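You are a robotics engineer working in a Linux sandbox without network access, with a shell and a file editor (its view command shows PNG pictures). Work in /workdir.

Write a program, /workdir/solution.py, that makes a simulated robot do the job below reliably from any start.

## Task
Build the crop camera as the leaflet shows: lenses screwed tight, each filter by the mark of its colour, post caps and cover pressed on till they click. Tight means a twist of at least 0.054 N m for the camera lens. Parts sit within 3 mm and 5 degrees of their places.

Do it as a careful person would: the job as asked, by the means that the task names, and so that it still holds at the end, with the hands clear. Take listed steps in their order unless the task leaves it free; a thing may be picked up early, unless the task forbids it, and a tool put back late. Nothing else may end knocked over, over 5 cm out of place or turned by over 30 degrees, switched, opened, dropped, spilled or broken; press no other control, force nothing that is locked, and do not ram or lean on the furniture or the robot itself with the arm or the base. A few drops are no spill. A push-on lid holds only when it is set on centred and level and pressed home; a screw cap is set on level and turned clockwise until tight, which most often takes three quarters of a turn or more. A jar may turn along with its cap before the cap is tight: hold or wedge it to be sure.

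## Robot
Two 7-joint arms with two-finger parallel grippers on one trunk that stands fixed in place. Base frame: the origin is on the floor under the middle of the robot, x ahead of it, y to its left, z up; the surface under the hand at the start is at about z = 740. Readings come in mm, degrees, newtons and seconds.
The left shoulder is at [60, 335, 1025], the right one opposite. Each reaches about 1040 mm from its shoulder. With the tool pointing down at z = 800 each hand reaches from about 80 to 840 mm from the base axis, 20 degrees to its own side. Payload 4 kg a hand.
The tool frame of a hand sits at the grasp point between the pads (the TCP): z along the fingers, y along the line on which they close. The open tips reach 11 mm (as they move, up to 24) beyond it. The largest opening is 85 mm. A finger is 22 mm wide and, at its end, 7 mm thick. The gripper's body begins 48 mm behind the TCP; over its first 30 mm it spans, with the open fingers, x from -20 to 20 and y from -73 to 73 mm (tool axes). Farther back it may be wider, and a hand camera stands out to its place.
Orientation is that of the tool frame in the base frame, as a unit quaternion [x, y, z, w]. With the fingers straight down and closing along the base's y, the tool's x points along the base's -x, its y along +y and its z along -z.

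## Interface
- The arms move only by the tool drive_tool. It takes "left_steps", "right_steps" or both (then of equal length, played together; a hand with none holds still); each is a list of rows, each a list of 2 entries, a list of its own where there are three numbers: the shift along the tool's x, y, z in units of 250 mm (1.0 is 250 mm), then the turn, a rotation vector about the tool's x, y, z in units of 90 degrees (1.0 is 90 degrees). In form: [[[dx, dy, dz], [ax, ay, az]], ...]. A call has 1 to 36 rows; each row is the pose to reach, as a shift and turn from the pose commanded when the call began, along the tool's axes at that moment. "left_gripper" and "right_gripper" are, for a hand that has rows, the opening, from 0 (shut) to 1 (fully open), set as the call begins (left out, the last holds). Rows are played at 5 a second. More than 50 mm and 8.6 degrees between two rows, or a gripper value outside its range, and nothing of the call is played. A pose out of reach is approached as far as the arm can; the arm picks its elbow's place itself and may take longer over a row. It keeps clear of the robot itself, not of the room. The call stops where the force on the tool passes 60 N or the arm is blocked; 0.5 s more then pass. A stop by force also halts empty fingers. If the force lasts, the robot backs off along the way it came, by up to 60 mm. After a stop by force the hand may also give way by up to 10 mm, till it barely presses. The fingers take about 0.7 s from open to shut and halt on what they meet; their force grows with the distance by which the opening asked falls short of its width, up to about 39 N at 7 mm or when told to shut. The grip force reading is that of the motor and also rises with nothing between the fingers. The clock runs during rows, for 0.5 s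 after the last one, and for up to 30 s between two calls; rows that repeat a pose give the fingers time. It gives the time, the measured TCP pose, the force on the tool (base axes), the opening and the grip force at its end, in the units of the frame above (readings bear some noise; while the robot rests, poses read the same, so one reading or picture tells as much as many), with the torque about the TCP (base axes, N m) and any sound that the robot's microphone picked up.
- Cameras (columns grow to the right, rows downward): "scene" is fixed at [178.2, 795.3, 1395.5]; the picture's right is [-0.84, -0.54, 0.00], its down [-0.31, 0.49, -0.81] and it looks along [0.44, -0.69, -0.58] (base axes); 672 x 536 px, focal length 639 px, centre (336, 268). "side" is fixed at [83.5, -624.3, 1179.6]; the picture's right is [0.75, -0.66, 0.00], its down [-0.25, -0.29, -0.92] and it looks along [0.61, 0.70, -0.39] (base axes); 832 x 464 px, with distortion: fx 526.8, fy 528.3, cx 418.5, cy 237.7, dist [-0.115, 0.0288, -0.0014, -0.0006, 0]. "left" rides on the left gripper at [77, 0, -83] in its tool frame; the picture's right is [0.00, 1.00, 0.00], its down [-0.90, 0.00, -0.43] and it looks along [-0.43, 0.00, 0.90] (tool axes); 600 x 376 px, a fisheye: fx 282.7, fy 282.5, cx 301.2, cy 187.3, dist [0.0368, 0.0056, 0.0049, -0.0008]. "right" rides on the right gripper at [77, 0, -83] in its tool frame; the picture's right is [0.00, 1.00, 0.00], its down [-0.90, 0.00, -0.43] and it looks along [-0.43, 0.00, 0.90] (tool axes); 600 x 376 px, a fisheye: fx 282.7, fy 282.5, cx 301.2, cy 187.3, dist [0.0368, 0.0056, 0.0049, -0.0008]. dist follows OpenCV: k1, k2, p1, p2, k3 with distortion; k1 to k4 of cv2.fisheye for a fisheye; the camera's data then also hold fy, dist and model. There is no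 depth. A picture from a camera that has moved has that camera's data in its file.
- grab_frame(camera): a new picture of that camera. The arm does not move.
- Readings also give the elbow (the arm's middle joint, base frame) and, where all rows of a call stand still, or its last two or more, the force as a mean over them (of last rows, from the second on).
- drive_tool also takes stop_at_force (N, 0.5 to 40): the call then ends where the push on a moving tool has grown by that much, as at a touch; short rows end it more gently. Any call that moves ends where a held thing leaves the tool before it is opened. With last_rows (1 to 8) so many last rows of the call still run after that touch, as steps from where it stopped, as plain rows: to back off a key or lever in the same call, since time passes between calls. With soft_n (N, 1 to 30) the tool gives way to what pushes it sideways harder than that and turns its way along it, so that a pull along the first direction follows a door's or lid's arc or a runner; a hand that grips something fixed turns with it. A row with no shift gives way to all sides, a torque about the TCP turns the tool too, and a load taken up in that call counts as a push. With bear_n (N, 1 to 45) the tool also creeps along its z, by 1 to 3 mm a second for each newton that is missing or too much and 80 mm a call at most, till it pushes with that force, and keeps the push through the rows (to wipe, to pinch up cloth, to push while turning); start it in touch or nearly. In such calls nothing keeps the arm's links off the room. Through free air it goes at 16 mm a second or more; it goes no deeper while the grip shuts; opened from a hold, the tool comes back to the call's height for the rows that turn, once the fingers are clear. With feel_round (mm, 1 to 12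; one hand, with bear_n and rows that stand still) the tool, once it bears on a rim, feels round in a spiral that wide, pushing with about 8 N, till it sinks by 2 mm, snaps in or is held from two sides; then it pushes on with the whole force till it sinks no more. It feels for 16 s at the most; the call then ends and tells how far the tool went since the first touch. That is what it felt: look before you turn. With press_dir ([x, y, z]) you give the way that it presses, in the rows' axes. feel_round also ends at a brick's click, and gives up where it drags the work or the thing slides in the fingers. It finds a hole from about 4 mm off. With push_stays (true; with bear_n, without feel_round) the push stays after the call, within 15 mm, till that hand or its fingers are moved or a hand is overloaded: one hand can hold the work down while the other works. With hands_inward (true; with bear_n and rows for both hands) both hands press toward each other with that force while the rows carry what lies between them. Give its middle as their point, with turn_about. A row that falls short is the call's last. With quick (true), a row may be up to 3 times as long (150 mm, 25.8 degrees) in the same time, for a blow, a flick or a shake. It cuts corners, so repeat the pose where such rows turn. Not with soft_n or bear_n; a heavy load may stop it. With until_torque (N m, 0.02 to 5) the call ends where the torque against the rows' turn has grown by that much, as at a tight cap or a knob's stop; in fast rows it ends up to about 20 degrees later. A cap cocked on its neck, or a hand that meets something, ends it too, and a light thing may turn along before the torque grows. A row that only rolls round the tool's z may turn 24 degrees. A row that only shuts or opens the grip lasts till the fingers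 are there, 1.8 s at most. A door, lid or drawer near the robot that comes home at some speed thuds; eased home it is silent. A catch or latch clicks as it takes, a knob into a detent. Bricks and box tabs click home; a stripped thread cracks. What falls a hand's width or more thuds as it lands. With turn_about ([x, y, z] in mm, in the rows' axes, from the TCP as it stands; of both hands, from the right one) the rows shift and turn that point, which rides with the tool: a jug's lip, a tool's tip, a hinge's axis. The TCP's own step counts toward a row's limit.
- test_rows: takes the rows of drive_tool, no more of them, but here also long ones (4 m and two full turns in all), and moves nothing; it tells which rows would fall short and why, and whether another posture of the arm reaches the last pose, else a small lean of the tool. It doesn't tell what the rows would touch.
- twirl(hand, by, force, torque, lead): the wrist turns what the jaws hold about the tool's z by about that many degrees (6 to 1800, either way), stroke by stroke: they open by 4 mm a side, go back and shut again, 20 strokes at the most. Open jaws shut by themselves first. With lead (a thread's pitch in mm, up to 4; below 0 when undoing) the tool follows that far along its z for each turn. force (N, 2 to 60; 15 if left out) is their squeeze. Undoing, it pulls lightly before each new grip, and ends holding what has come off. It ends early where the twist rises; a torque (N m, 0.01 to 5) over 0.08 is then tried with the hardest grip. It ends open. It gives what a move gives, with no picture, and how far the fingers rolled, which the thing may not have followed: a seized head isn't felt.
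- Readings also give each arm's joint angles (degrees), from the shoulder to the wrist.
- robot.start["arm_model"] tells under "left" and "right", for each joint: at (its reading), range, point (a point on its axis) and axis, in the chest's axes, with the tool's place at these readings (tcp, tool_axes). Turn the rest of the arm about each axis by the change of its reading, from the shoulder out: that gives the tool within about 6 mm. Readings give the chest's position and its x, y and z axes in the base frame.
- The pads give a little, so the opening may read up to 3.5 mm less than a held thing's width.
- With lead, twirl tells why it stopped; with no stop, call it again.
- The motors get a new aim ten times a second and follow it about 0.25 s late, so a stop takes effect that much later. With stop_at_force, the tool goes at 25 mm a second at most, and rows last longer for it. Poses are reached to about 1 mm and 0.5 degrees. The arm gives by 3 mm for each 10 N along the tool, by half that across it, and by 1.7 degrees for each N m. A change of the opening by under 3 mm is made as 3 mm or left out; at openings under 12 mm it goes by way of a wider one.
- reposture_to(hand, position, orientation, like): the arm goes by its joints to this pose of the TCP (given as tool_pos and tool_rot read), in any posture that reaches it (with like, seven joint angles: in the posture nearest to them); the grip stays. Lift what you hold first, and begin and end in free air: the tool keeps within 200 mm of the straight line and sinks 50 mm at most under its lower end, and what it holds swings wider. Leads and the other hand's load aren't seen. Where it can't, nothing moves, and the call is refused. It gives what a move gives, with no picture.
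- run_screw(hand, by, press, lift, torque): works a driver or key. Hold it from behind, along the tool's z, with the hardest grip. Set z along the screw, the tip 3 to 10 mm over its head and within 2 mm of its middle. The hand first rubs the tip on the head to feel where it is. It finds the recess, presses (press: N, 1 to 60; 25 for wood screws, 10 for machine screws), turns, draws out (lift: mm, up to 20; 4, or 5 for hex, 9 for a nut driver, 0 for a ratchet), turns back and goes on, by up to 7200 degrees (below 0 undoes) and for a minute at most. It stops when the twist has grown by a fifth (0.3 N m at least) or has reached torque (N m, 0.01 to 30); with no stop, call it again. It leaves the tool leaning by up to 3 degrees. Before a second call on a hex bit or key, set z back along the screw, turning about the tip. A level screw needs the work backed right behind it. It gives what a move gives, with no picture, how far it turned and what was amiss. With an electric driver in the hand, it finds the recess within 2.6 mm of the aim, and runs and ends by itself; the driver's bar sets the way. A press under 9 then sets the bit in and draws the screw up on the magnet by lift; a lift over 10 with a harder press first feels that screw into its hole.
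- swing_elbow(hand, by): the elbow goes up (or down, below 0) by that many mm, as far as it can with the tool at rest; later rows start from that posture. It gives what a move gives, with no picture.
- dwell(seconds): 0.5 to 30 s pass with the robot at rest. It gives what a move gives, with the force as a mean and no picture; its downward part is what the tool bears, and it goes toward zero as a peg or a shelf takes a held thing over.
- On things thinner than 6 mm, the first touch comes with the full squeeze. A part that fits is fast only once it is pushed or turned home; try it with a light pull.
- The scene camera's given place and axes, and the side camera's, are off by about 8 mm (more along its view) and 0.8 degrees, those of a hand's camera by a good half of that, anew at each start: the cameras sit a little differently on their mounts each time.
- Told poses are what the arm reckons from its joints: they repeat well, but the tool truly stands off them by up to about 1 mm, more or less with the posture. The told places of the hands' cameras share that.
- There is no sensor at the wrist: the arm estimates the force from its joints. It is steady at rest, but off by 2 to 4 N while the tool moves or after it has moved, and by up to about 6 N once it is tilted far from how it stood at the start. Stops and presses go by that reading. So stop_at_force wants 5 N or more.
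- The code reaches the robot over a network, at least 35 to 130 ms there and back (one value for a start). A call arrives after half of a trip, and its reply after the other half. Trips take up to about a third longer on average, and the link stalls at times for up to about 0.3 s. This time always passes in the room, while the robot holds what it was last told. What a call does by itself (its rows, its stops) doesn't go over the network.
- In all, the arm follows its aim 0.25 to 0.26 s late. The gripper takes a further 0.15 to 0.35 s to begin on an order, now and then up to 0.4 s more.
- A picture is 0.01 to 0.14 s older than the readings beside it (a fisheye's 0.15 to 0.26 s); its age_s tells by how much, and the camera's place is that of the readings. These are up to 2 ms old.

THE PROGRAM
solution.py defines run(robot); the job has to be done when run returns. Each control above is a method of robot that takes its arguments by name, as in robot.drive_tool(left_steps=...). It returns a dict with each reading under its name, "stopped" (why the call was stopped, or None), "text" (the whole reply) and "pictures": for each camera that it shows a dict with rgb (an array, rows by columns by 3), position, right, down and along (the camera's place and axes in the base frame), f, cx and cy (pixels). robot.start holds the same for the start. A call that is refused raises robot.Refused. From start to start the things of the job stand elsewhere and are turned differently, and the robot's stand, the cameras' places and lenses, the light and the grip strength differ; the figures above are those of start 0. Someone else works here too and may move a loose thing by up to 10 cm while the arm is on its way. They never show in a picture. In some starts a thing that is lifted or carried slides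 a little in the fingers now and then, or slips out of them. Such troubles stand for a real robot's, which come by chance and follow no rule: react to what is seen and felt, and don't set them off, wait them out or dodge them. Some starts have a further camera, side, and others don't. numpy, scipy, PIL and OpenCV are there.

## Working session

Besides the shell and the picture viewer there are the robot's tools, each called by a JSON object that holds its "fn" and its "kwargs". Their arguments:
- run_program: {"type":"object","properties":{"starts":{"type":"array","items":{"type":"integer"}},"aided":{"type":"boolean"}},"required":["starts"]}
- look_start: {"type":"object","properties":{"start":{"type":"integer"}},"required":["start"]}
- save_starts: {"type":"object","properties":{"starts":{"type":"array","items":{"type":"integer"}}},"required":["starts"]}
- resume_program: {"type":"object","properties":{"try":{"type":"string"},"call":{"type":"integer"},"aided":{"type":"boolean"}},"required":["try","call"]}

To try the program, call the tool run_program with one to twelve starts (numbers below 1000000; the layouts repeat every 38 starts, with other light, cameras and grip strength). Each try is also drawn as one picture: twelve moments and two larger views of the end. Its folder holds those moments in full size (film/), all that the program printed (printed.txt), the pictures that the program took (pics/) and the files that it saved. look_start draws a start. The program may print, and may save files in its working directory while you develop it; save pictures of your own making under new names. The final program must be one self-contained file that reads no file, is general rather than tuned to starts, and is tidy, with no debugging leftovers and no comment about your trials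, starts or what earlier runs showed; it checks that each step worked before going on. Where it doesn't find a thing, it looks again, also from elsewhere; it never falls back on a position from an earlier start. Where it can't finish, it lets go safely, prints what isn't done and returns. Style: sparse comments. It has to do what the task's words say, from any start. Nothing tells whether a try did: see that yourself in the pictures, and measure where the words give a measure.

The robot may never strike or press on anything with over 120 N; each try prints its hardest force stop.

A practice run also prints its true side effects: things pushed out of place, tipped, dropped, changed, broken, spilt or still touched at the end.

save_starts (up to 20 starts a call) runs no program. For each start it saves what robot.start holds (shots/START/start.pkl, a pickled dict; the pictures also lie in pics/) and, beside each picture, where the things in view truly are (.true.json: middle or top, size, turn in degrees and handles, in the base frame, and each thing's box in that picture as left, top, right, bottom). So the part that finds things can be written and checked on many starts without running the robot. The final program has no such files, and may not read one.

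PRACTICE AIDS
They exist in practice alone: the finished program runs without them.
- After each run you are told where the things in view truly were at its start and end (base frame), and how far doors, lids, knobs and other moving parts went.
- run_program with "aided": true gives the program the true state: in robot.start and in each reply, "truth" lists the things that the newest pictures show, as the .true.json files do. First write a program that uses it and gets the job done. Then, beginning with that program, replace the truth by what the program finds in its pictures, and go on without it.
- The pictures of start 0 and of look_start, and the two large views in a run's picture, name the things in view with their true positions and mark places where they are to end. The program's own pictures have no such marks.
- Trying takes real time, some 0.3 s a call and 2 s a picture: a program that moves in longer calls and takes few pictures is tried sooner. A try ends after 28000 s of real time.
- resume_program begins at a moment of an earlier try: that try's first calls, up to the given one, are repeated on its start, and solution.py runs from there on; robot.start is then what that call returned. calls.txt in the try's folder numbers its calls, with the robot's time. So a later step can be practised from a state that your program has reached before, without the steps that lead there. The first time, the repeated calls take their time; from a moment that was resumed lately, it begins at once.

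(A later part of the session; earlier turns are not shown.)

```bash
cd /workdir; cat src/c_find.py
```

```text
# ---------------------------------------------------------------- finding things

Peak = namedtuple("Peak", "place yaw score")


class Chart:
    """A level grid on which pictures are laid out as seen from above."""

    def __init__(self, low, high, cell):
        self.cell = cell
        self.grid = np.dstack(np.meshgrid(*(np.arange(a, b, cell) for a, b in zip(low, high)), indexing="ij"))

    def layers(self, views, hidden, tint, height):
        """For each view: +1 where it shows the tint, -1 where another, 0 where it cannot tell."""
        points = np.dstack([self.grid, np.full(self.grid.shape[:2], height)])
        for view in views:
            labels = sample(view.labels_without(hidden), view.pixels(points))
            steepness = (view.pose[2, 3] - height) / norm(points - spot(view.pose))
            seen = (labels != UNSEEN) & (steepness > 0.42)
            yield np.float32(np.where(labels & tint, 1, -1) * seen), steepness ** 4 * seen

    def blend(self, views, hidden, tint, height):
        signs, weights = np.array(list(self.layers(views, hidden, tint, height))).swapaxes(0, 1)
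        return np.float32((signs * weights).sum(0) / (weights.sum(0) + 1e-3))

    def stencil(self, patches, yaw):
        """A filter made of rectangles or discs (length, width, offset, weight), each lying on the last."""
        reach = int(max(np.hypot(p[0] / 2, p[1] / 2 + abs(p[2])) for p in patches) / self.cell) + 1
        steps = np.arange(-reach, reach + 1) * self.cell
        u, v = np.moveaxis(np.dstack(np.meshgrid(steps, steps, indexing="ij")) @ turn(Z * yaw)[:2, :2], 2, 0)
        zones = np.zeros(u.shape, int)
        for zone, (length, width, offset, _) in enumerate(patches, 1):
            inside = (abs(u) < length / 2) & (abs(v - offset) < width / 2) if width else np.hypot(u, v) < length / 2
            zones[inside] = zone
        return np.float32(sum(p[3] * (zones == k) / (zones == k).sum() for k, p in enumerate(patches, 1)))

    def peaks(self, layers, patches, yaws, allowed, least, spacing, most):
        """The best matches of a stencil."""
        best, best_yaw = np.full(self.grid.shape[:2], -9.0), np.zeros(self.grid.shape[:2])
        for layer, yaw in product(layers, yaws):
            score = cv2.filter2D(layer, -1, self.stencil(patches, yaw), borderType=cv2.BORDER_CONSTANT)
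            best_yaw[score > best] = yaw
            best = np.maximum(best, score)
        best[~allowed(self.grid)] = -9
        found = []
        while best.max() > least and len(found) < most:
            cell = np.unravel_index(best.argmax(), best.shape)
            found.append(Peak(self.grid[cell], best_yaw[cell], best[cell]))
            best[norm(self.grid - self.grid[cell]) < spacing] = -9
        return found


BENCH_AREA = ((150, -750), (1120, 750))


def nearest_views(views, thing, count):
    """The views that show a thing most fully and from nearest by."""
    def merit(view):
        return view.share_seen(thing) ** 2 / norm(thing.position - spot(view.pose))
    return [view for view in sorted(views, key=merit, reverse=True)[:count] if merit(view) > 0] or views[:1]


def best_of(guesses, views, slack, others, reach, bias=lambda thing: 0):
    fits = [refine(guess, views, slack, others, reach) for guess in guesses]
    return max(fits, key=lambda thing: thing.quality + bias(thing))


def table_top(views):
    """A test for whether places lie on the table."""
    chart = Chart(*BENCH_AREA, 8)
    blue = cv2.morphologyEx(np.uint8(chart.blend(views, (), BLUE, TABLE) > 0.5), cv2.MORPH_OPEN, np.ones((5, 5)))
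    corners = cv2.convexHull(np.float32(chart.grid[blue > 0]))[:, 0]
    inward = unit(np.roll(corners, -1, 0) - corners)[:, ::-1] * [-1, 1]
    return lambda places: (places @ inward.T - (corners * inward).sum(1)).min(-1) > 25


def find_leaflet(views):
    chart = Chart(*BENCH_AREA, 6)
    patches = ((480, 150, 35, -0.6), (420, 110, 55, 1))
    ahead = lambda places: (places[..., 0] > 450) & (places[..., 0] < 980) & (abs(places[..., 1]) < 550)
    peaks = chart.peaks([chart.blend(views, (), ANY & ~BLUE & ~WOOD, TABLE + 3)], patches, range(-135, -44, 3),
                        ahead, 1.0, 60, 1)
    for place, yaw, _ in peaks:
        guess = Thing(LEAFLET, shift(place, TABLE + 2) @ turn(Z * yaw) @ turn(X * LEAN))
        return refine(guess, views, (12, 12, 0.5, 1, 1, 3), reach=10)


def find_long(shape, views, others, allowed, area=BENCH_AREA):
    """The best match for one of the big things, or None."""
    chart = Chart(*area, 3)
    hidden = [t for t in others if t.shape not in (JIG, TRAY) and (t.shape.tint & shape.tint or t.shape is LEAFLET)]
    patches = [(shape.length + 24, shape.width + 24, 0, -0.5), (shape.length, shape.width, 0, 1)]
    if shape is JIG:
        patches.append((196, 50, 0, -0.3))
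    if shape is TRAY:
        hidden += [t for t in others if t.shape in (JIG, BOARD, MOUNT)]
    layer = chart.blend(views, hidden, shape.tint, TABLE + (40 if shape is COVER else 7))
    found = []
    for place, yaw, _ in chart.peaks([layer], patches, range(0, 180, 5), allowed, 0.55, 70, 3):
        guess = resting(shape, place, turn(Z * yaw))
        chosen = nearest_views(views, guess, 3)
        if shape in (BOARD, MOUNT):
            found.append(settle_long(guess.moved(shift(Z * 5)), chosen, others))
        else:
            guesses = [guess] + [Thing(shape, guess.pose @ turn(Z * 90))] * (shape is TRAY)
            found.append(best_of(guesses, chosen, (8, 8, 0.3, 0.1, 0.1, 4), others, 9))
    least = 0.2 if shape is JIG else 0.3
    return max((t for t in found if t.quality > least), key=lambda t: t.quality, default=None)


def settle_long(guess, views, others):
    """Fits a board or mount that may lie propped on something, and finds the board's marked side."""
    level = at(guess.position, turn(Z * heading(guess.pose[:, 0])))
    guesses = [guess.pose] + [level @ turn(X * roll) for roll in (-28, 0, 28)]
    fits = [refine(Thing(guess.shape, pose), views, (8, 8, 6, 15, 5, 4), others, 8, level[:3, :3]) for pose in guesses]
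    best = flat_or_propped(max(fits, key=lambda thing: thing.quality), views, others)
    if best.shape is BOARD:
        turned = Thing(BOARD, best.pose @ turn(Z * 180), best.quality)
        best = max(best, turned, key=lambda board: read_marks(board, views)[1:].sum())
    return best


def flat_or_propped(found, views, others):
    """A board or mount is taken to lie flat, unless it fits clearly better as it was found."""
    under = floors(found.hull[:, :2], others)
    flat = resting(found.shape, found.position[:2], turn(Z * heading(found.pose[:, 0])), np.median(under))
    flat = refine(flat, views, (4, 4, 0.3, 0.2, 0.1, 2), others, 4, flat.pose[:3, :3])
    if flat.quality > found.quality - 0.1 * (np.ptp(under) < 2):
        return flat
    return found.moved(shift(Z * max(TABLE - found.hull[:, 2].min(), 0)))


def read_marks(board, views):
    """How much of each band colour (rows) shows at each of the board's marks (columns)."""
    patch = np.array([[(port + x, y, 1) for x in range(-6, 7, 2) for y in (-19, -18, -17)] for port in PORTS])
    labels = np.hstack([sample(view.labels, view.pixels(apply(board.pose, patch))) for view in views])
    tints = [tint | WOOD * (tint == YELLOW) for tint in BANDS.values()]
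    return np.array([((labels & tint) > 0).mean(1) for tint in tints])


def floors(places, things):
    """The height of whatever lies at each of the places."""
    tops = np.full(len(places), TABLE)
    for thing in (t for t in things if t.shape in (JIG, TRAY, RACK, BOARD, BACK, MOUNT)):
        local = inverse(thing.pose)
        depths = thing.shape.entries(apply(local, np.r_[places[0], 5000]), apply(local, lifted(places, TABLE)))
        tops = np.maximum(tops, TABLE - depths.min(1))
    return tops


def coverage(thing, views):
    """The share of a small part that shows its colour."""
    points = apply(thing.pose, 0.8 * thing.shape.hull)
    labels = np.hstack([sample(view.labels, view.pixels(points)) for view in views])
    return ((labels & thing.shape.solids[0].tint) > 0).sum() / max((labels != UNSEEN).sum(), len(points) / 2)


def right_end_up(thing, views):
    """The cap or filter, turned over if the end that shows is not the one supposed. The open end is dark inside."""
    if thing.shape is LENS:
        return thing
    facing, view = max(((unit(spot(view.pose) - thing.position) @ thing.pose[:3, 2] * view.share_seen(thing), view)
                        for view in views), key=lambda pair: abs(pair[0]))
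    circle = rim(rod(2, 0, 0, ANY), 0.5)[0]
    inner, outer = (np.median(sample(view.rgb, view.pixels(apply(
        thing.pose, lifted(circle * radius, np.copysign(thing.shape.top, facing)))), True).mean(1))
        for radius in ((1, 5) if thing.shape is CAP else (8.2, 11)))
    wrong = abs(facing) > 0.4 and (inner < 0.7 * outer) == (facing > 0)
    return Thing(thing.shape, thing.pose @ turn(X * 180 * wrong), thing.quality)


def refine_small(thing, views, others, reach=4):
    """Fits a small part, keeping it as level as it is."""
    lean = abs(wrap(4 * angle(thing.pose[:3, 2], Z))) / 4
    give = 0.3 if lean < 2 else 5
    found = refine(thing, views, (5, 5, give / 5 + 0.2, give, give, 20), others, reach)
    found.quality *= min(1, coverage(found, views) / 0.7) ** 2
    return found


def settle_small(shape, place, views, others):
    """Fits a small round part that may stand, lie, or lean on something."""
    around = rim(rod(2 * shape.radius, 0, 0, ANY), 4.0)[0]
    floor, *steps = floors(np.vstack([place, place + around]), others)
    lying = [turn(Z * yaw) @ turn(Y * 90) for yaw in range(0, 360 if shape is LENS else 180, 30)]
    stances = [(attitude, 0.05 * (shape is not LENS)) for attitude in lying]
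    stances += [(np.eye(4), 0.05 * (shape is LENS))] + [(turn(X * 180), 0.08)] * (shape is LENS)
    if max(steps) > floor + 3:
        uphill = unit(np.r_[around[steps > floor + 3].mean(0), 0])
        stances += [(turn(np.cross(uphill, Z) * 16) @ attitude, doubt + 0.05) for attitude, doubt in stances
                    if not 0.01 < abs(attitude[:3, 2] @ uphill) < 0.6]
    fits = [(refine_small(resting(shape, place, attitude, floor), views, others, 5), doubt) for attitude, doubt in stances]
    finalists = sorted(fits, key=lambda pair: pair[1] - pair[0].quality)[:3]
    best, _ = max(((refine_small(thing, views, others), doubt) for thing, doubt in finalists),
                  key=lambda pair: pair[0].quality - pair[1])
    return right_end_up(best, views)


def find_small(shape, views, others, allowed, count, area=BENCH_AREA):
    """Up to count parts of one of the small kinds, the surest first."""
    found = []
    for rack in (t for t in others if t.shape is RACK and shape is LENS):
        for hole in RACK_HOLES:
            guess = Thing(LENS, rack.pose @ shift(hole, 0, 4.5))
            chosen = nearest_views(views, guess, 2)
            if coverage(guess, chosen) > 0.55 and all(norm(t.position - guess.position) > 12 for t in others if t.shape is LENS):
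                found.append(refine_small(guess, chosen, others, 2))
    chart = Chart(*area, 2)
    hidden = [t for t in others + found if t.shape not in (JIG, TRAY) and (t.shape is not RACK or shape is LENS)]
    layers = [np.maximum(layer, 0) for layer, _ in chart.layers(views, hidden, shape.tint, TABLE + 9)]
    patches = ((shape.width + 22, 0, 0, -0.6), (shape.width + 12, 0, 0, 0), (shape.width, 0, 0, 1))
    for place, _, _ in chart.peaks(layers, patches, [0], allowed, 0.3, 22, count + 4):
        chosen = nearest_views(views, resting(shape, place, np.eye(4)), 2)
        thing = settle_small(shape, middle_of(shape, place, chosen, hidden), chosen, others)
        if all(norm(thing.position - other.position) > 13 for other in found + [t for t in others if t.shape.round]):
            found.append(thing)
    return sorted((thing for thing in found if thing.quality > 0.25), key=lambda thing: -thing.quality)[:count]


def middle_of(shape, place, views, hidden):
    """The middle of the patch of a small part's colour about a place."""
    chart = Chart(place - 24, place + 24, 1)
    weight = np.maximum(chart.blend(views, hidden, shape.tint, TABLE + 9), 0) + 1e-6
    for _ in range(3):
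        near = weight * (norm(chart.grid - place) < shape.radius + 2)
        place = np.average(chart.grid.reshape(-1, 2), 0, near.ravel())
    return place


def find_fallen(shape, views, others, point):
    """A part that has come to rest near the point at any height and slant, as on top of the work; or None."""
    chart = Chart(point[:2] - 120, point[:2] + 120, 2)
    hidden = [t for t in others if t.shape.round and t.shape.tint & shape.tint]
    if shape.round:
        patches, yaws = ((shape.width + 14, 0, 0, -0.5), (shape.width, 0, 0, 1)), [0]
        attitudes = [turn(Z * yaw) @ turn(Y * tilt) for tilt, count in ((0, 1), (40, 6), (90, 8), (140, 6), (180, 1))
                     for yaw in np.arange(count) * 360 / count]
    else:
        patches, yaws = ((shape.length + 24, shape.width + 24, 0, -0.5), (shape.length, shape.width, 0, 1)), range(0, 180, 5)
        attitudes = [turn(Y * pitch) @ turn(X * roll) for pitch in (-9, 0, 9) for roll in (-40, -20, 0, 20, 40)]
    peaks = []
    for height in TABLE + np.arange(14, 70, 7):
        layer = np.mean([np.maximum(layer, 0) for layer, _ in chart.layers(views, hidden, shape.tint, height)], 0)
        peaks += [(peak, height) for peak in chart.peaks([layer], patches, yaws, lambda grid: grid[..., 0] > 0, 0.25, 14, 3)]
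    starts = []
    for peak, height in sorted(peaks, key=lambda pair: -pair[0].score):
        start = shift(peak.place, height) @ turn(Z * peak.yaw)
        if all(norm(spot(start) - spot(other)) > 14 for other in starts):
            starts.append(start)
    best = None
    for start in starts[:4]:
        slack = (5, 5, 5, 15, 15, 15) if shape.round else (8, 8, 8, 12, 6, 4)
        found = best_of([Thing(shape, start @ attitude) for attitude in attitudes], views, slack, others, 6)
        found = remeasure(found, views, others)
        if found.quality > (best.quality if best else 0.25):
            best = found
    return best


def remeasure(thing, views, others):
    """A thing's pose from new pictures, starting from where it was."""
    shape = thing.shape
    if shape.round:
        kept = refine_small(thing, views, others)
        if kept.quality > 0.5 and kept.pose[2, 2] > 0.99:
            return right_end_up(kept, views)
        fresh = settle_small(shape, kept.position[:2], views, others)
        return fresh if fresh.quality > kept.quality - 0.03 * (kept.pose[2, 2] < 0.99) else kept
    if shape in (BOARD, MOUNT):
        return flat_or_propped(refine(thing, views, (4, 4, 3, 6, 2, 2), others, 5, thing.pose[:3, :3]), views, others)
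    return refine(thing, views, (4, 4, 0.5, 0.2, 0.2, 2), others, 5, thing.pose[:3, :3])


def evidence(thing, view, others):
    """How well a picture bears out that a thing is where it is thought to be."""
    quality = fit([thing], [view], np.ones(6), others, 2.5).quality
    return quality * min(1, coverage(thing, [view]) / 0.6) ** 2 if thing.shape.round else quality


def find_load(guess, view, others):
    """Where a held part is; it may have slid down or swung between the pads."""
    axes, pads = view.tool[:3, :3], view.tool @ shift(Z * 18)
    if guess.shape.round:
        best = refine(guess, [view], (0.7, 0.3, 0.5, 0.2, 0.3, 0.2), others, 3, axes)
        slid = best_of([guess.moved(shift(Z * -drop)) for drop in (0, 4, 8)], [view], (0.3, 0.3, 3, 0.2, 0.2, 0.2), others, 3)
        plain = guess.position[2] - slid.position[2] > 2.5 and slid.quality > max(best.quality, 0.3)
        return slid if plain else best
    askew = misfit(guess.shape, inverse(view.tool) @ guess.pose) > 4
    slack = np.array([2, 0.3, 1, 2 if askew else 0.3, 4, 1])
    best = refine(guess, [view], slack, others, 3, axes)
    if best.quality < 0.45:
        slides = [shift(axes @ (X * x)) for x in (-6, 6)] + [shift(Z * -6)]
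        for motion in slides + [pads @ turn(Y * swung) @ inverse(pads) for swung in (6, -6, 14, -14, 28, -28)]:
            other = refine(guess.moved(motion), [view], 2 * slack, others, 4, axes)
            best = other if other.quality > max(best.quality + 0.1, 0.45) else best
    return best


def on_jig(pose):
    """The pose, made level and brought to the height of the jig's plate."""
    return shift(spot(pose)[:2], TABLE - JIG.bottom) @ turn(Z * heading(pose[:, 0]))


def sight_jig(view, jig):
    """The jig's pose as one picture has it and the inverse of that pose's spread, or None."""
    fits = []
    for offset in sorted(product(range(-18, 19, 9), repeat=2), key=np.linalg.norm):
        start = shift(*offset, 0) @ jig.pose
        fits.append((fit([Thing(JIG, start), Thing(BACK, start)], [view], (6, 6, 6, 0.5, 0.5, 1), reach=8), start))
        if fits[-1][0].quality > 0.68 or fits[-1][0].count < 100:
            break
    result, start = max(fits, key=lambda pair: pair[0].quality)
    spread = np.linalg.inv(result.information + np.diag([1e-3] * 6 + [10]))[:6, :6] + np.diag([0.5] * 3 + [0.01] * 3)
    if result.quality > 0.55 and result.count > 100:
        return view.told, inverse(view.pose) @ result.motion @ start, np.linalg.inv(np.linalg.cholesky(spread))


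def camera_offset(views, jig):
    """How a camera really sits on its mount, and where the jig is, from several views of the jig."""
    sightings = [sighting for sighting in (sight_jig(view, jig) for view in views) if sighting]
    if len(sightings) < 3:
        raise Trouble("the jig is not seen well enough")

    def unpack(x):
        return shift(x[:3]) @ turn(x[3:6]), on_jig(at(jig.position + (*x[6:8], 0), turn(Z * x[8]) @ jig.pose))

    def misfit(x):
        offset, pose = unpack(x)
        seen = [(told @ offset @ sighting, scale) for told, sighting, scale in sightings]
        errors = [scale @ np.r_[spot(one) - spot(pose), turn_of(one @ inverse(pose))] for one, scale in seen]
        return np.r_[np.ravel(errors), x[:3] / 5, x[3:6] / 0.5]

    offset, pose = unpack(least_squares(misfit, np.zeros(9), loss="soft_l1").x)
    return offset, Thing(JIG, pose)
```

```bash
cd /workdir; cat src/d_arm.py src/e_plan.py
```

```text
# ---------------------------------------------------------------- room and arms

@lru_cache(None)
def pad_points(opening):
    gap, tip = opening / 2, fingertip(opening)
    points = [(x, gap + y, tip - back) for x in np.linspace(-11, 11, 7) for y in (0, 3.5, 7) for back in (0,)]
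    points += [(x, gap + y, tip - back) for x in (-11, 11) for y in (0, 7) for back in range(4, 40, 4)]
    points += [(x, gap + 11 + back / 7, tip - back) for x in (-8, -3, 3, 8) for back in range(8, 44, 6)]
    return np.vstack([np.array(points) * (1, side, 1) for side in (-1, 1)])


@lru_cache(None)
def body_points(opening):
    points = []
    for block in finger_blocks(opening)[4:]:
        for face in np.split(block, 2):
            for a, b in zip(face, np.roll(face, 1, 0)):
                line = np.linspace(a, b, int(norm(a - b) / 12) + 1, endpoint=False)
                points += [line, line * (0, 1, 1)]
    for z in range(-90, -380, -25):
        points.append(lifted(rim(rod(90 if z > -160 else 130, 0, 0, ANY), 45.0)[0], z))
    points.append(apply(CAMERA, np.array(list(product(range(-24, 25, 12), range(-24, 25, 12), (3, -35))))))
    return np.unique(np.vstack(points).round(), axis=0)


@lru_cache(None)
def hand_corners(width, opening):
    points = np.vstack([pad_points(width), pad_points(opening)]), body_points(opening)
    return [cloud[ConvexHull(cloud).vertices] for cloud in points]


def way_out(poses):
    """Upward, but never along the line on which the fingers close."""
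    closing = poses[..., :3, 1]
    return unit(Z - closing * closing[..., 2:])


def raised(poses, height):
    return at(spot(poses) + way_out(poses) * height, poses)


def clears_table(poses, width, opening):
    pads, body = ((poses[:, 2, :3] @ corners.T).min(1) + poses[:, 2, 3] for corners in hand_corners(width, opening))
    return (pads > TABLE + 0.7) & (body > TABLE + 4)


class Terrain:
    """How high things stand at each place. The finger pads may touch the thing named as skip."""

    CORNER, SIZE = np.array([50, -800]), (1200, 1600)

    def __init__(self, things, skip=None, floor=TABLE):
        self.bare = np.full(self.SIZE, floor, np.float32)
        self.add(self.bare, [thing for thing in things if thing is not skip])
        self.whole = self.add(self.bare.copy(), [thing for thing in things if thing is skip])
        self.widened = {}

    def cells(self, points):
        cells = np.clip(np.round(points[..., :2] - self.CORNER).astype(int), 0, np.array(self.SIZE) - 1)
        return cells[..., 0], cells[..., 1]

    def add(self, heights, things):
        for thing in things:
            cloud = apply(thing.pose, thing.shape.cloud)
            np.maximum.at(heights, self.cells(cloud), np.float32(cloud[:, 2]))
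        return heights

    def headroom(self, poses, points, margin, whole=True):
        """For each pose, the least height of the points over whatever stands within margin of them."""
        if (margin, whole) not in self.widened:
            form = cv2.getStructuringElement(cv2.MORPH_ELLIPSE if 1 < margin < 5 else cv2.MORPH_RECT, (2 * margin + 1,) * 2)
            self.widened[margin, whole] = cv2.dilate(self.whole if whole else self.bare, form)
        placed = apply(poses, points)
        return (placed[..., 2] - self.widened[margin, whole][self.cells(placed)]).min(-1)

    def hover(self, pose, opening):
        """The lowest pose over a grasp at which the fingers have room to open fully."""
        poses = np.array([raised(pose, height) for height in range(32, 99, 6)])
        points = np.vstack([pad_points(gap) for gap in (*range(opening, 85, 12), 85)] + [body_points(85)])
        return poses[np.append(self.headroom(poses[:-1], points, 7) > 4, True).argmax()]

    def crowding(self, poses, width, opening):
        """A cost for each pose of a hand that opens from width to opening: inf where it would touch."""
        pads = np.vstack([pad_points(width), pad_points(opening)])
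        room = self.headroom(poses, pads, 1, False)
        cost = np.where(room > 0.7, 1.5 * np.maximum(2 - room, 0), np.inf)
        free = poses[room > 0.7]
        body = self.headroom(free, body_points(opening), 7)
        cost[room > 0.7] += (1.5 * (self.headroom(free, pads, 2, False) < 0.7)
                             + 1.0 * (self.headroom(free, pads, 4, False) < 0.7)
                             + np.where(body > 4, np.maximum(14 - body, 0) / 5, np.inf))
        return cost


def yaw_of(poses):
    x, z = poses[..., :3, 0], poses[..., :3, 2]
    return heading(-x - x[..., 2:] * (z - Z) / (1 - z[..., 2:]))


class Arm:
    NEAR, REACH = 300, 732

    def __init__(self, robot, side):
        self.robot, self.side = robot, side
        self.sign = 1 if side == "left" else -1
        self.shoulder = np.array(robot.start["chest position"]) + (60, 335 * self.sign, 0)
        self.offset = np.eye(4)
        self.load = self.width = None
        self.clicked = False
        self.read(robot.start)
        self.aim = self.pose

    def read(self, reply):
        self.pose = shift(reply[self.side + "_tool_pos"])
        self.pose[:3, :3] = Rotation.from_quat(reply[self.side + "_tool_rot"]).as_matrix()
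        self.opening = reply[self.side + "_opening"]
        self.force = np.array(reply[self.side + "_force"])
        self.joints = reply[self.side + "_joint angles"]
        self.elbow = reply[self.side + "_elbow"]

    def call(self, name, **arguments):
        try:
            reply = getattr(self.robot, name)(**arguments)
        except self.robot.Refused as refusal:
            raise Trouble(str(refusal))
        self.read(reply)
        self.clicked |= any(sound in reply["text"] for sound in ("snap", "click"))
        return reply

    def look(self):
        picture = self.robot.grab_frame(camera=self.side)["pictures"][self.side]
        return View(picture, self.pose, self.opening, self.offset)

    # reach

    def wrist(self, poses):
        return spot(poses) - 310 * poses[..., :3, 2] - self.shoulder

    def twist(self, poses):
        """The hand's yaw, counted from the middle of the last joint's range."""
        return wrap(yaw_of(poses) - heading(self.wrist(poses)) - 180)

    def strain(self, poses):
        """A cost for each pose: inf where the arm cannot take it, or only with the wrist nearly straight."""
        wrist, pointing = self.wrist(poses), poses[..., :3, 2]
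        span = norm(wrist)
        crook = np.arccos(np.clip((span ** 2 - 78000) / (630 * span), -1, 1))
        dip = np.arcsin(wrist[..., 2] / span) - crook
        forearm = unit(wrist * (1, 1, 0)) * np.cos(dip)[..., None] + Z * np.sin(dip)[..., None]
        bend = angle(wrist, pointing) - np.degrees(crook)
        inward = -self.sign * wrist[..., 1]
        fine = ((span < self.REACH) & (span > 330) & (angle(forearm, pointing) < 108) & (bend > 15)
                & (abs(self.twist(poses)) < 160) & (wrist[..., 0] > np.clip(inward, 100, 215)) & (inward < 620))
        return np.where(fine, np.maximum(span - 705, 0) ** 2 / 500 + np.maximum(inward - 335, 0) / 200
                        + np.maximum(30 - bend, 0) / 10, np.inf)

    def in_reach(self, pose):
        """The pose, moved toward or away from the shoulder as far as the reach calls for."""
        wrist = self.wrist(pose)
        limits = np.sqrt(np.maximum(np.square([self.NEAR, self.REACH]) - wrist[2] ** 2, 0))
        return shift(unit(wrist[:2]) * np.clip(norm(wrist[:2]), *limits) - wrist[:2], 0) @ pose

    def leaning(self, pose, pivot):
        """The pose, tipped about a point as far as the reach calls for."""
        axis = np.cross(Z, unit((self.shoulder - pivot) * (1, 1, 0))) * np.sign(norm(self.wrist(pose)) - 500)
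        poses = shift(pivot) @ np.array([turn(axis * lean) for lean in np.arange(0, 25, 0.5)]) @ shift(-pivot) @ pose
        spans = norm(self.wrist(poses[:-1]) + Z * 10)
        return poses[np.append((spans > self.NEAR) & (spans < self.REACH), True).argmax()]

    def overlook(self, point, height, twist, terrain):
        """A pose from which the camera sees the point clear of the fingers."""
        attitude = down(heading(point - self.shoulder) + 180 + twist, 14)
        sight = (attitude @ CAMERA @ turn(X * 12))[:3, 2]
        pose = self.in_reach(self.leaning(at(point + sight * height / sight[2] - spot(attitude @ CAMERA), attitude), point))
        return self.in_reach(shift(Z * self.lift(pose[None], terrain, 85)) @ pose)

    def upright(self, tip, twist, opening):
        """The most upright pose within reach that has the fingertips at tip."""
        return self.leaning(at(tip + Z * fingertip(opening), down(heading(self.shoulder - tip) + twist)), tip)

    def lift(self, poses, terrain, opening):
        """How far each pose must be raised for the hand and its load to be well clear of everything."""
        gaps = {round(self.opening), round(self.opening if opening is None else opening)}
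        points = [outline(gap) for gap in gaps for outline in (pad_points, body_points)]
        points = np.vstack(points + ([self.load.hull] if self.load else []))
        floor = apply(poses, points)[..., 2].min(1) - TABLE
        return np.maximum(14 - terrain.headroom(poses, points, 20), 30 - floor).clip(0)

    # moving

    def play(self, rows, end, options):
        """Returns whether a stop that was asked for ended the rows."""
        reply = self.call("drive_tool", **{self.side + "_steps": rows}, **options)
        if not reply["stopped"] and "out of reach" not in reply["text"]:
            self.aim = end
            return False
        self.aim = self.pose
        if "as was asked" not in reply["text"]:
            raise Trouble(f"{self.side} arm: {reply['stopped'] or 'out of reach'}")
        return True

    def drive(self, poses, opening=None, **options):
        poses = np.array(poses)
        if opening is not None:
            options[self.side + "_gripper"] = float(np.clip(opening / 85, 0, 1))
        while len(poses):
            steps = inverse(self.aim) @ poses[:36]
            turns = Rotation.from_matrix(steps[:, :3, :3]).as_rotvec(degrees=True)
            count = np.append(norm(turns) > 155, True).argmax()
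            if self.play(np.stack([spot(steps) / 250, turns / 90], 1)[:count].tolist(), poses[count - 1], options):
                return True
            poses = poses[count:]
        return False

    def line(self, goals, step=45.0, degrees=8.3):
        poses = [self.aim]
        for goal in goals:
            start = poses[-1]
            way, spin = spot(goal) - spot(start), turn_of(goal @ inverse(start))
            count = int(max(norm(way) / step, norm(spin) / degrees)) + 1
            poses += [at(spot(start) + way * k / count, turn(spin * k / count) @ start) for k in range(1, count + 1)]
        return poses[1:]

    def move(self, goal, step=30.0, opening=None, rest=0):
        self.drive(self.line([goal], step) + [goal] * rest, opening)

    def grip(self, opening):
        self.drive([self.aim], opening)

    def creep(self, goal, force=6.0, step=3.0):
        """Goes straight to the goal unless it meets something. Returns how far it fell short."""
        start, way = self.aim, unit(spot(goal) - spot(self.aim))
        if self.drive(self.line([goal], step), stop_at_force=force):
            self.aim = at(spot(start) + way * ((spot(self.pose) - spot(start)) @ way), goal)
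        return (spot(goal) - spot(self.pose)) @ way

    def feel(self, radius, force):
        """Bears down and feels round for the hole. Returns whether the load sank in or is held from two sides."""
        reply = self.call("drive_tool", **{self.side + "_steps": [[[0, 0, 0], [0, 0, 0]]] * 3},
                          bear_n=force, feel_round=radius, press_dir=(-self.aim[2, :3]).tolist())
        self.aim = at(spot(self.pose), self.aim)
        return "it sank" in reply["text"]

    def travel(self, goal, terrain, opening=None):
        """Goes to the goal over whatever stands in the way, keeping the last joint within its range."""
        ends = np.array([self.aim, goal])
        twists = self.twist(ends)
        if abs(twists[0]) > 120 and twists[0] * self.joints[6] * self.sign > 0:
            twists[0] -= 360 * np.sign(twists[0])
        yaws = twists + heading(self.wrist(ends)) + 180
        leans = np.array([turn_of(swing(-Z, pose[:3, 2])) for pose in ends])
        count = int(max(norm(spot(goal) - spot(self.aim)) / 40,
                        np.hypot(yaws[1] - yaws[0], norm(leans[1] - leans[0])) / 7.7)) + 1
        between = lambda pair: np.linspace(*pair, count + 1)
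        path = np.array([at(position, turn(lean) @ down(yaw))
                         for position, lean, yaw in zip(between(spot(ends)), between(leans), between(yaws))])
        lift = self.lift(path, terrain, opening)
        heights = np.pad(path[:, 2, 3] + lift, 1, mode="edge")
        path[:, 2, 3] = np.maximum.reduce([heights[1:-1], heights[:-2] - 12, heights[2:] - 12])
        stations = [self.in_reach(pose) for pose in path[bool(lift[0] < 1):-1 if lift[-1] < 1 else None]]
        self.drive(self.line(stations + [goal]) + [goal] * 2, opening)
        error = self.pose @ inverse(goal)
        if norm(spot(self.pose) - spot(goal)) > 2 or norm(turn_of(error)) > 0.8:
            self.aim = self.pose
            self.move(goal, rest=2)
        else:
            self.aim = at(spot(goal) + 0.25 * (spot(self.pose) - spot(goal)), turn(turn_of(error) / 2) @ goal)

    def spin(self, degrees, sink=0.0):
        """Turns clockwise about the tool's own axis while going sink along it."""
        shares = np.linspace(0, 1, int(abs(degrees) / 23) + 2)[1:]
        rows = [[[0, 0, sink * share / 250], [0, 0, degrees * share / 90]] for share in shares]
        self.play(rows, self.aim @ shift(Z * sink) @ turn(Z * degrees), {})


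# ---------------------------------------------------------------- planning

Grasp = namedtuple("Grasp", "cost arm pose width opening")
Hold = namedtuple("Hold", "frame contact width cost yaws rolls")
Goals = namedtuple("Goals", "poses costs seated")

# How far above its seat a part first meets what it goes onto.
LEAD = {BOARD: 21, MOUNT: 19, CAP: 8, LENS: 3, COVER: 42, **{shape: 9 for shape in FILTERS.values()}}
PITCHES = (0, 8, -8, 15, -15, 22, -22, 30, -30, 35, -35, 40, -40, 50, 55, 60)


def opening_for(width):
    return min(85, round(width) + (10 if width < 40 else 18))


def holds(part):
    """Where the pads can take a part; in each frame, y is the line on which they close."""
    shape, axis = part.shape, part.pose[:3, 2]

    def frame(position, along):
        across = unit(np.cross(Z, along))
        pose = shift(position)
        pose[:3, :3] = np.c_[along, across, np.cross(along, across)]
        return pose

    def patch(xs, zs, width):
        return np.array([(x, y, z) for y in (-width / 2, width / 2) for x in xs for z in zs], float)

    if shape.round:
        body = shape.solids[0]
        middle = apply(part.pose, Z * (body.top + body.bottom) / 2)
        line = np.linspace(-1, 1, 7) * ((body.top - body.bottom) / 2 - 1.5)
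        if abs(axis[2]) > 0.7:
            upright = at(middle, swing(Z, axis * np.sign(axis[2])))
            return [Hold(upright, patch([0], line, 0), shape.width, 0, range(0, 360, 15), [0])]
        ends = frame(part.position, unit(np.cross(axis, Z)))
        return [Hold(frame(middle, axis), patch(line, [0], 0), shape.width, 0, (0, 180), (0, 8, -8, 16, -16)),
                Hold(ends, patch((-3, 0, 3), (0, 2, 4), 0), shape.top - shape.bottom, 2, (0, 180), [0])]
    stations, height, levels = {
        BOARD: ([0], 5, (-3, -1, 1, 3)),
        MOUNT: ([25, -25, 38, -38, 55, -55, 75, -75], 0, (-3, -1, 1, 3)),
        COVER: ([0, 25, -25, 50, -50, 75, -75], 8, (-6, 0, 6, 12))}[shape]
    own = float(np.degrees(np.arcsin(part.pose[2, 1])))
    rolls = sorted({0, -own, *(sign * roll - own for roll in (6, 12, 18, 24) for sign in (1, -1))})
    found = [Hold(part.pose @ shift(x, 0, height), patch((-6, 0, 6), levels, shape.width), shape.width,
                  abs(x) / 40, (0, 180), rolls) for x in stations]
    return found + [Hold(part.pose @ shift(0, y, 6) @ turn(Z * 90), patch((-2, 2), (-2, 0, 2), 18), 18, 5, (0, 180), [0])
                    for y in (-18.5, 18.5) if shape is BOARD]


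def misfit(shape, held):
    """How far a part, held at this pose in the tool frame, is from lying flat between the pads."""
    return abs(90 - angle(held[:3, 2], Y)) if shape.round else 90 - abs(90 - angle(held[:3, 1], Y))


def squared(shape, held, limit=9):
    """The pose in the tool frame once the pads have centred the part and, if it is nearly so, flattened it."""
    error = misfit(shape, held)
    if error < limit:
        axis = held[:3, 2 if shape.round else 1]
        flat = axis * (1, 0, 1) if shape.round else Y * np.sign(axis[1])
        pivot = shift(0, 0, 18)
        held = pivot @ swing(axis, flat) @ inverse(pivot) @ held
    return shift(0, -held[1, 3], 0) @ held if error < limit or shape.round else held


def stance(poses):
    """0: upright, 1: lying, 2: upside down."""
    return np.digitize(angle(poses[..., :3, 2], Z), (45, 135))


def seat_goals(shape, seat):
    turns = range(0, 360, 10) if shape.round else (0,) if shape is BOARD else (0, 180)
    return Goals(np.array([seat @ turn(Z * yaw) for yaw in turns]), np.zeros(len(turns)), True)


def table_goals(part, terrain, on_table, arms):
    """Free places where a part may be put down for a fresh grip; the nearer to upright, the better."""
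    shape = part.shape
    attitudes = [(np.eye(4), 0), (turn(Z * 15), 0), (part.pose, 9 if shape.round else 2)]
    attitudes += [(turn(Y * 90) @ turn(Z * roll), 0) for roll in range(0, 360, 15) if shape.round]
    stances = np.array([resting(shape, (0, 0), turn(Z * yaw) @ attitude).pose
                        for attitude, _ in attitudes for yaw in range(0, 360, 30)])
    stance_costs = (np.repeat([cost for _, cost in attitudes], 12) + 11 * stance(stances)
                    + 25 * part.handled * (stance(stances) >= stance(part.pose)))
    places = np.array(list(product(range(340, 700, 30), range(-420, 421, 30))), float)
    places = places[on_table(places + (0, shape.radius)) & on_table(places - (shape.radius, 0))
                    & on_table(places - (0, shape.radius))]
    favourite = (550, np.clip(part.position[1], -120, 120)) if shape.round else (470, 0)
    poses, costs = [], []
    for place in sorted(places, key=lambda place: norm((place - favourite) * (1, 0.7))):
        moved = shift(place, 0) @ stances
        if any(norm(place - spot(other[0])[:2]) < 45 for other in poses) or terrain.headroom(
                moved[0], np.zeros((1, 3)), 32, False) < -shape.bottom - 1:
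            continue
        cost = stance_costs + len(costs) / 4 + later_strain(moved, arms)
        free = np.isfinite(cost) & (terrain.headroom(moved, shape.hull, 32, False) > -1)
        if free.any():
            poses.append(moved[free])
            costs.append(cost[free])
        if len(poses) == 8:
            break
    if not poses:
        raise Trouble("no free place on the table")
    return Goals(np.vstack(poses), np.hstack(costs), False)


def later_strain(stances, arms):
    """A lying part will have to be taken aslant, from its top end."""
    slanted = np.array([down(yaw, 40) for yaw in heading(stances[:, :3, 2])])
    poses = at(spot(stances) - 18 * slanted[:, :3, 2], slanted)
    return np.where(abs(stances[:, 2, 2]) < 0.7, np.min([arm.strain(poses) for arm in arms], 0), 0)


def choose_goal(arm, shape, held, width, goals, terrain, start, limit=np.inf, leeway=0.0):
    """The cheapest of the goals for a part held so: its cost and the part's pose there."""
    best = np.inf, None
    if goals.seated and misfit(shape, held) > 9:
        return best
    width = round(width)
    opening = width + (6 if width < 40 else 12)
    tools = shift(Z * leeway) @ goals.poses @ inverse(held)
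    tilt = angle(tools[:, :3, 2], -Z)
    costs = goals.costs + (tilt / 33) ** 2
    fine = np.flatnonzero((tilt < 80) & (costs < limit))
    fine = fine[clears_table(tools[fine], width, opening)]
    hover = shift(Z * (LEAD[shape] + 22 if goals.seated else 20)) @ tools[fine]
    costs[fine] += arm.strain(tools[fine]) + arm.strain(hover) + abs(arm.twist(hover) - arm.twist(start)) / 200
    fine = fine[costs[fine].argsort()]
    for batch in np.array_split(fine, len(fine) // 40 + 1):
        if not len(batch) or costs[batch[0]] >= min(best[0], limit):
            break
        totals = costs[batch] + terrain.crowding(tools[batch], width, opening)
        if totals.min() < best[0]:
            best = totals.min(), goals.poses[batch[totals.argmin()]]
    return best


def choose_grasp(arms, part, goals, terrain, preference):
    """The best way to take a part so that it can also be brought to one of the goals."""
    options = []
    for number, hold in enumerate(holds(part)):
        width = round(hold.width)
        tip, opening = fingertip(width), opening_for(width)
        keys = list(product(hold.yaws, PITCHES, hold.rolls))
        attitudes = hold.frame @ np.array([down(*key) for key in keys])
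        slips = np.array([(x, 0, tip - depth) for x in (0, 3, -3, 6, -6) for depth in (0, 1.5, 3, 4.5, 6, 7.5, 10)])
        poses = (attitudes[:, None] @ np.array([shift(-slip) for slip in slips])).reshape(-1, 4, 4)
        contact = apply(inverse(poses) @ hold.frame, hold.contact)
        grip = np.clip(np.minimum(11 - abs(contact[..., 0]), tip - contact[..., 2]) / 3, 0, 1)
        grip = grip.reshape(len(poses), 2, -1).mean(2).min(1)
        askew = np.degrees(np.arccos(np.minimum(abs(poses[:, :3, 1] @ hold.frame[:3, 1]), 1))) * (not part.shape.round)
        tilt = angle(poses[:, :3, 2], -Z)
        base = (hold.cost + np.where(grip > 0.3, 6 * (1 - grip), np.inf) + tilt / 35 + (tilt / 45) ** 2
                + np.degrees(np.arcsin(abs(poses[:, 2, 1]))) / 10 + askew / 3 + np.tile(abs(slips[:, 0]), len(keys)) / 12)
        strains = [arm.strain(poses) + arm.strain(raised(poses, 50)) + preference(arm, poses) for arm in arms]
        fine = np.isfinite(base + np.min(strains, 0)) & clears_table(poses, width, opening)
        base[~fine] = np.inf
        base[fine] += terrain.crowding(poses[fine], width, opening)
        fine &= np.isfinite(base)
        base[fine] += terrain.crowding(raised(poses[fine], 12), opening, opening)
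        for arm, strain in zip(arms, strains):
            for k in np.flatnonzero(np.isfinite(base + strain)):
                alike = keys[k // len(slips)][len(hold.yaws) > 2:]
                options.append((Grasp(base[k] + strain[k], arm, poses[k], width, opening),
                                (arm, number, alike, k % len(slips))))
    best, tried = Grasp(np.inf, *[None] * 4), set()
    for grasp, kind in sorted(options, key=lambda option: option[0].cost):
        limit = best.cost - grasp.cost - 0.5
        if goals.costs.min() > limit or len(tried) > 1200:
            break
        if kind not in tried:
            tried.add(kind)
            held = squared(part.shape, inverse(grasp.pose) @ part.pose)
            cost, _ = choose_goal(grasp.arm, part.shape, held, grasp.width, goals, terrain, grasp.pose, limit)
            best = grasp._replace(cost=grasp.cost + cost) if cost < limit else best
    return best
```

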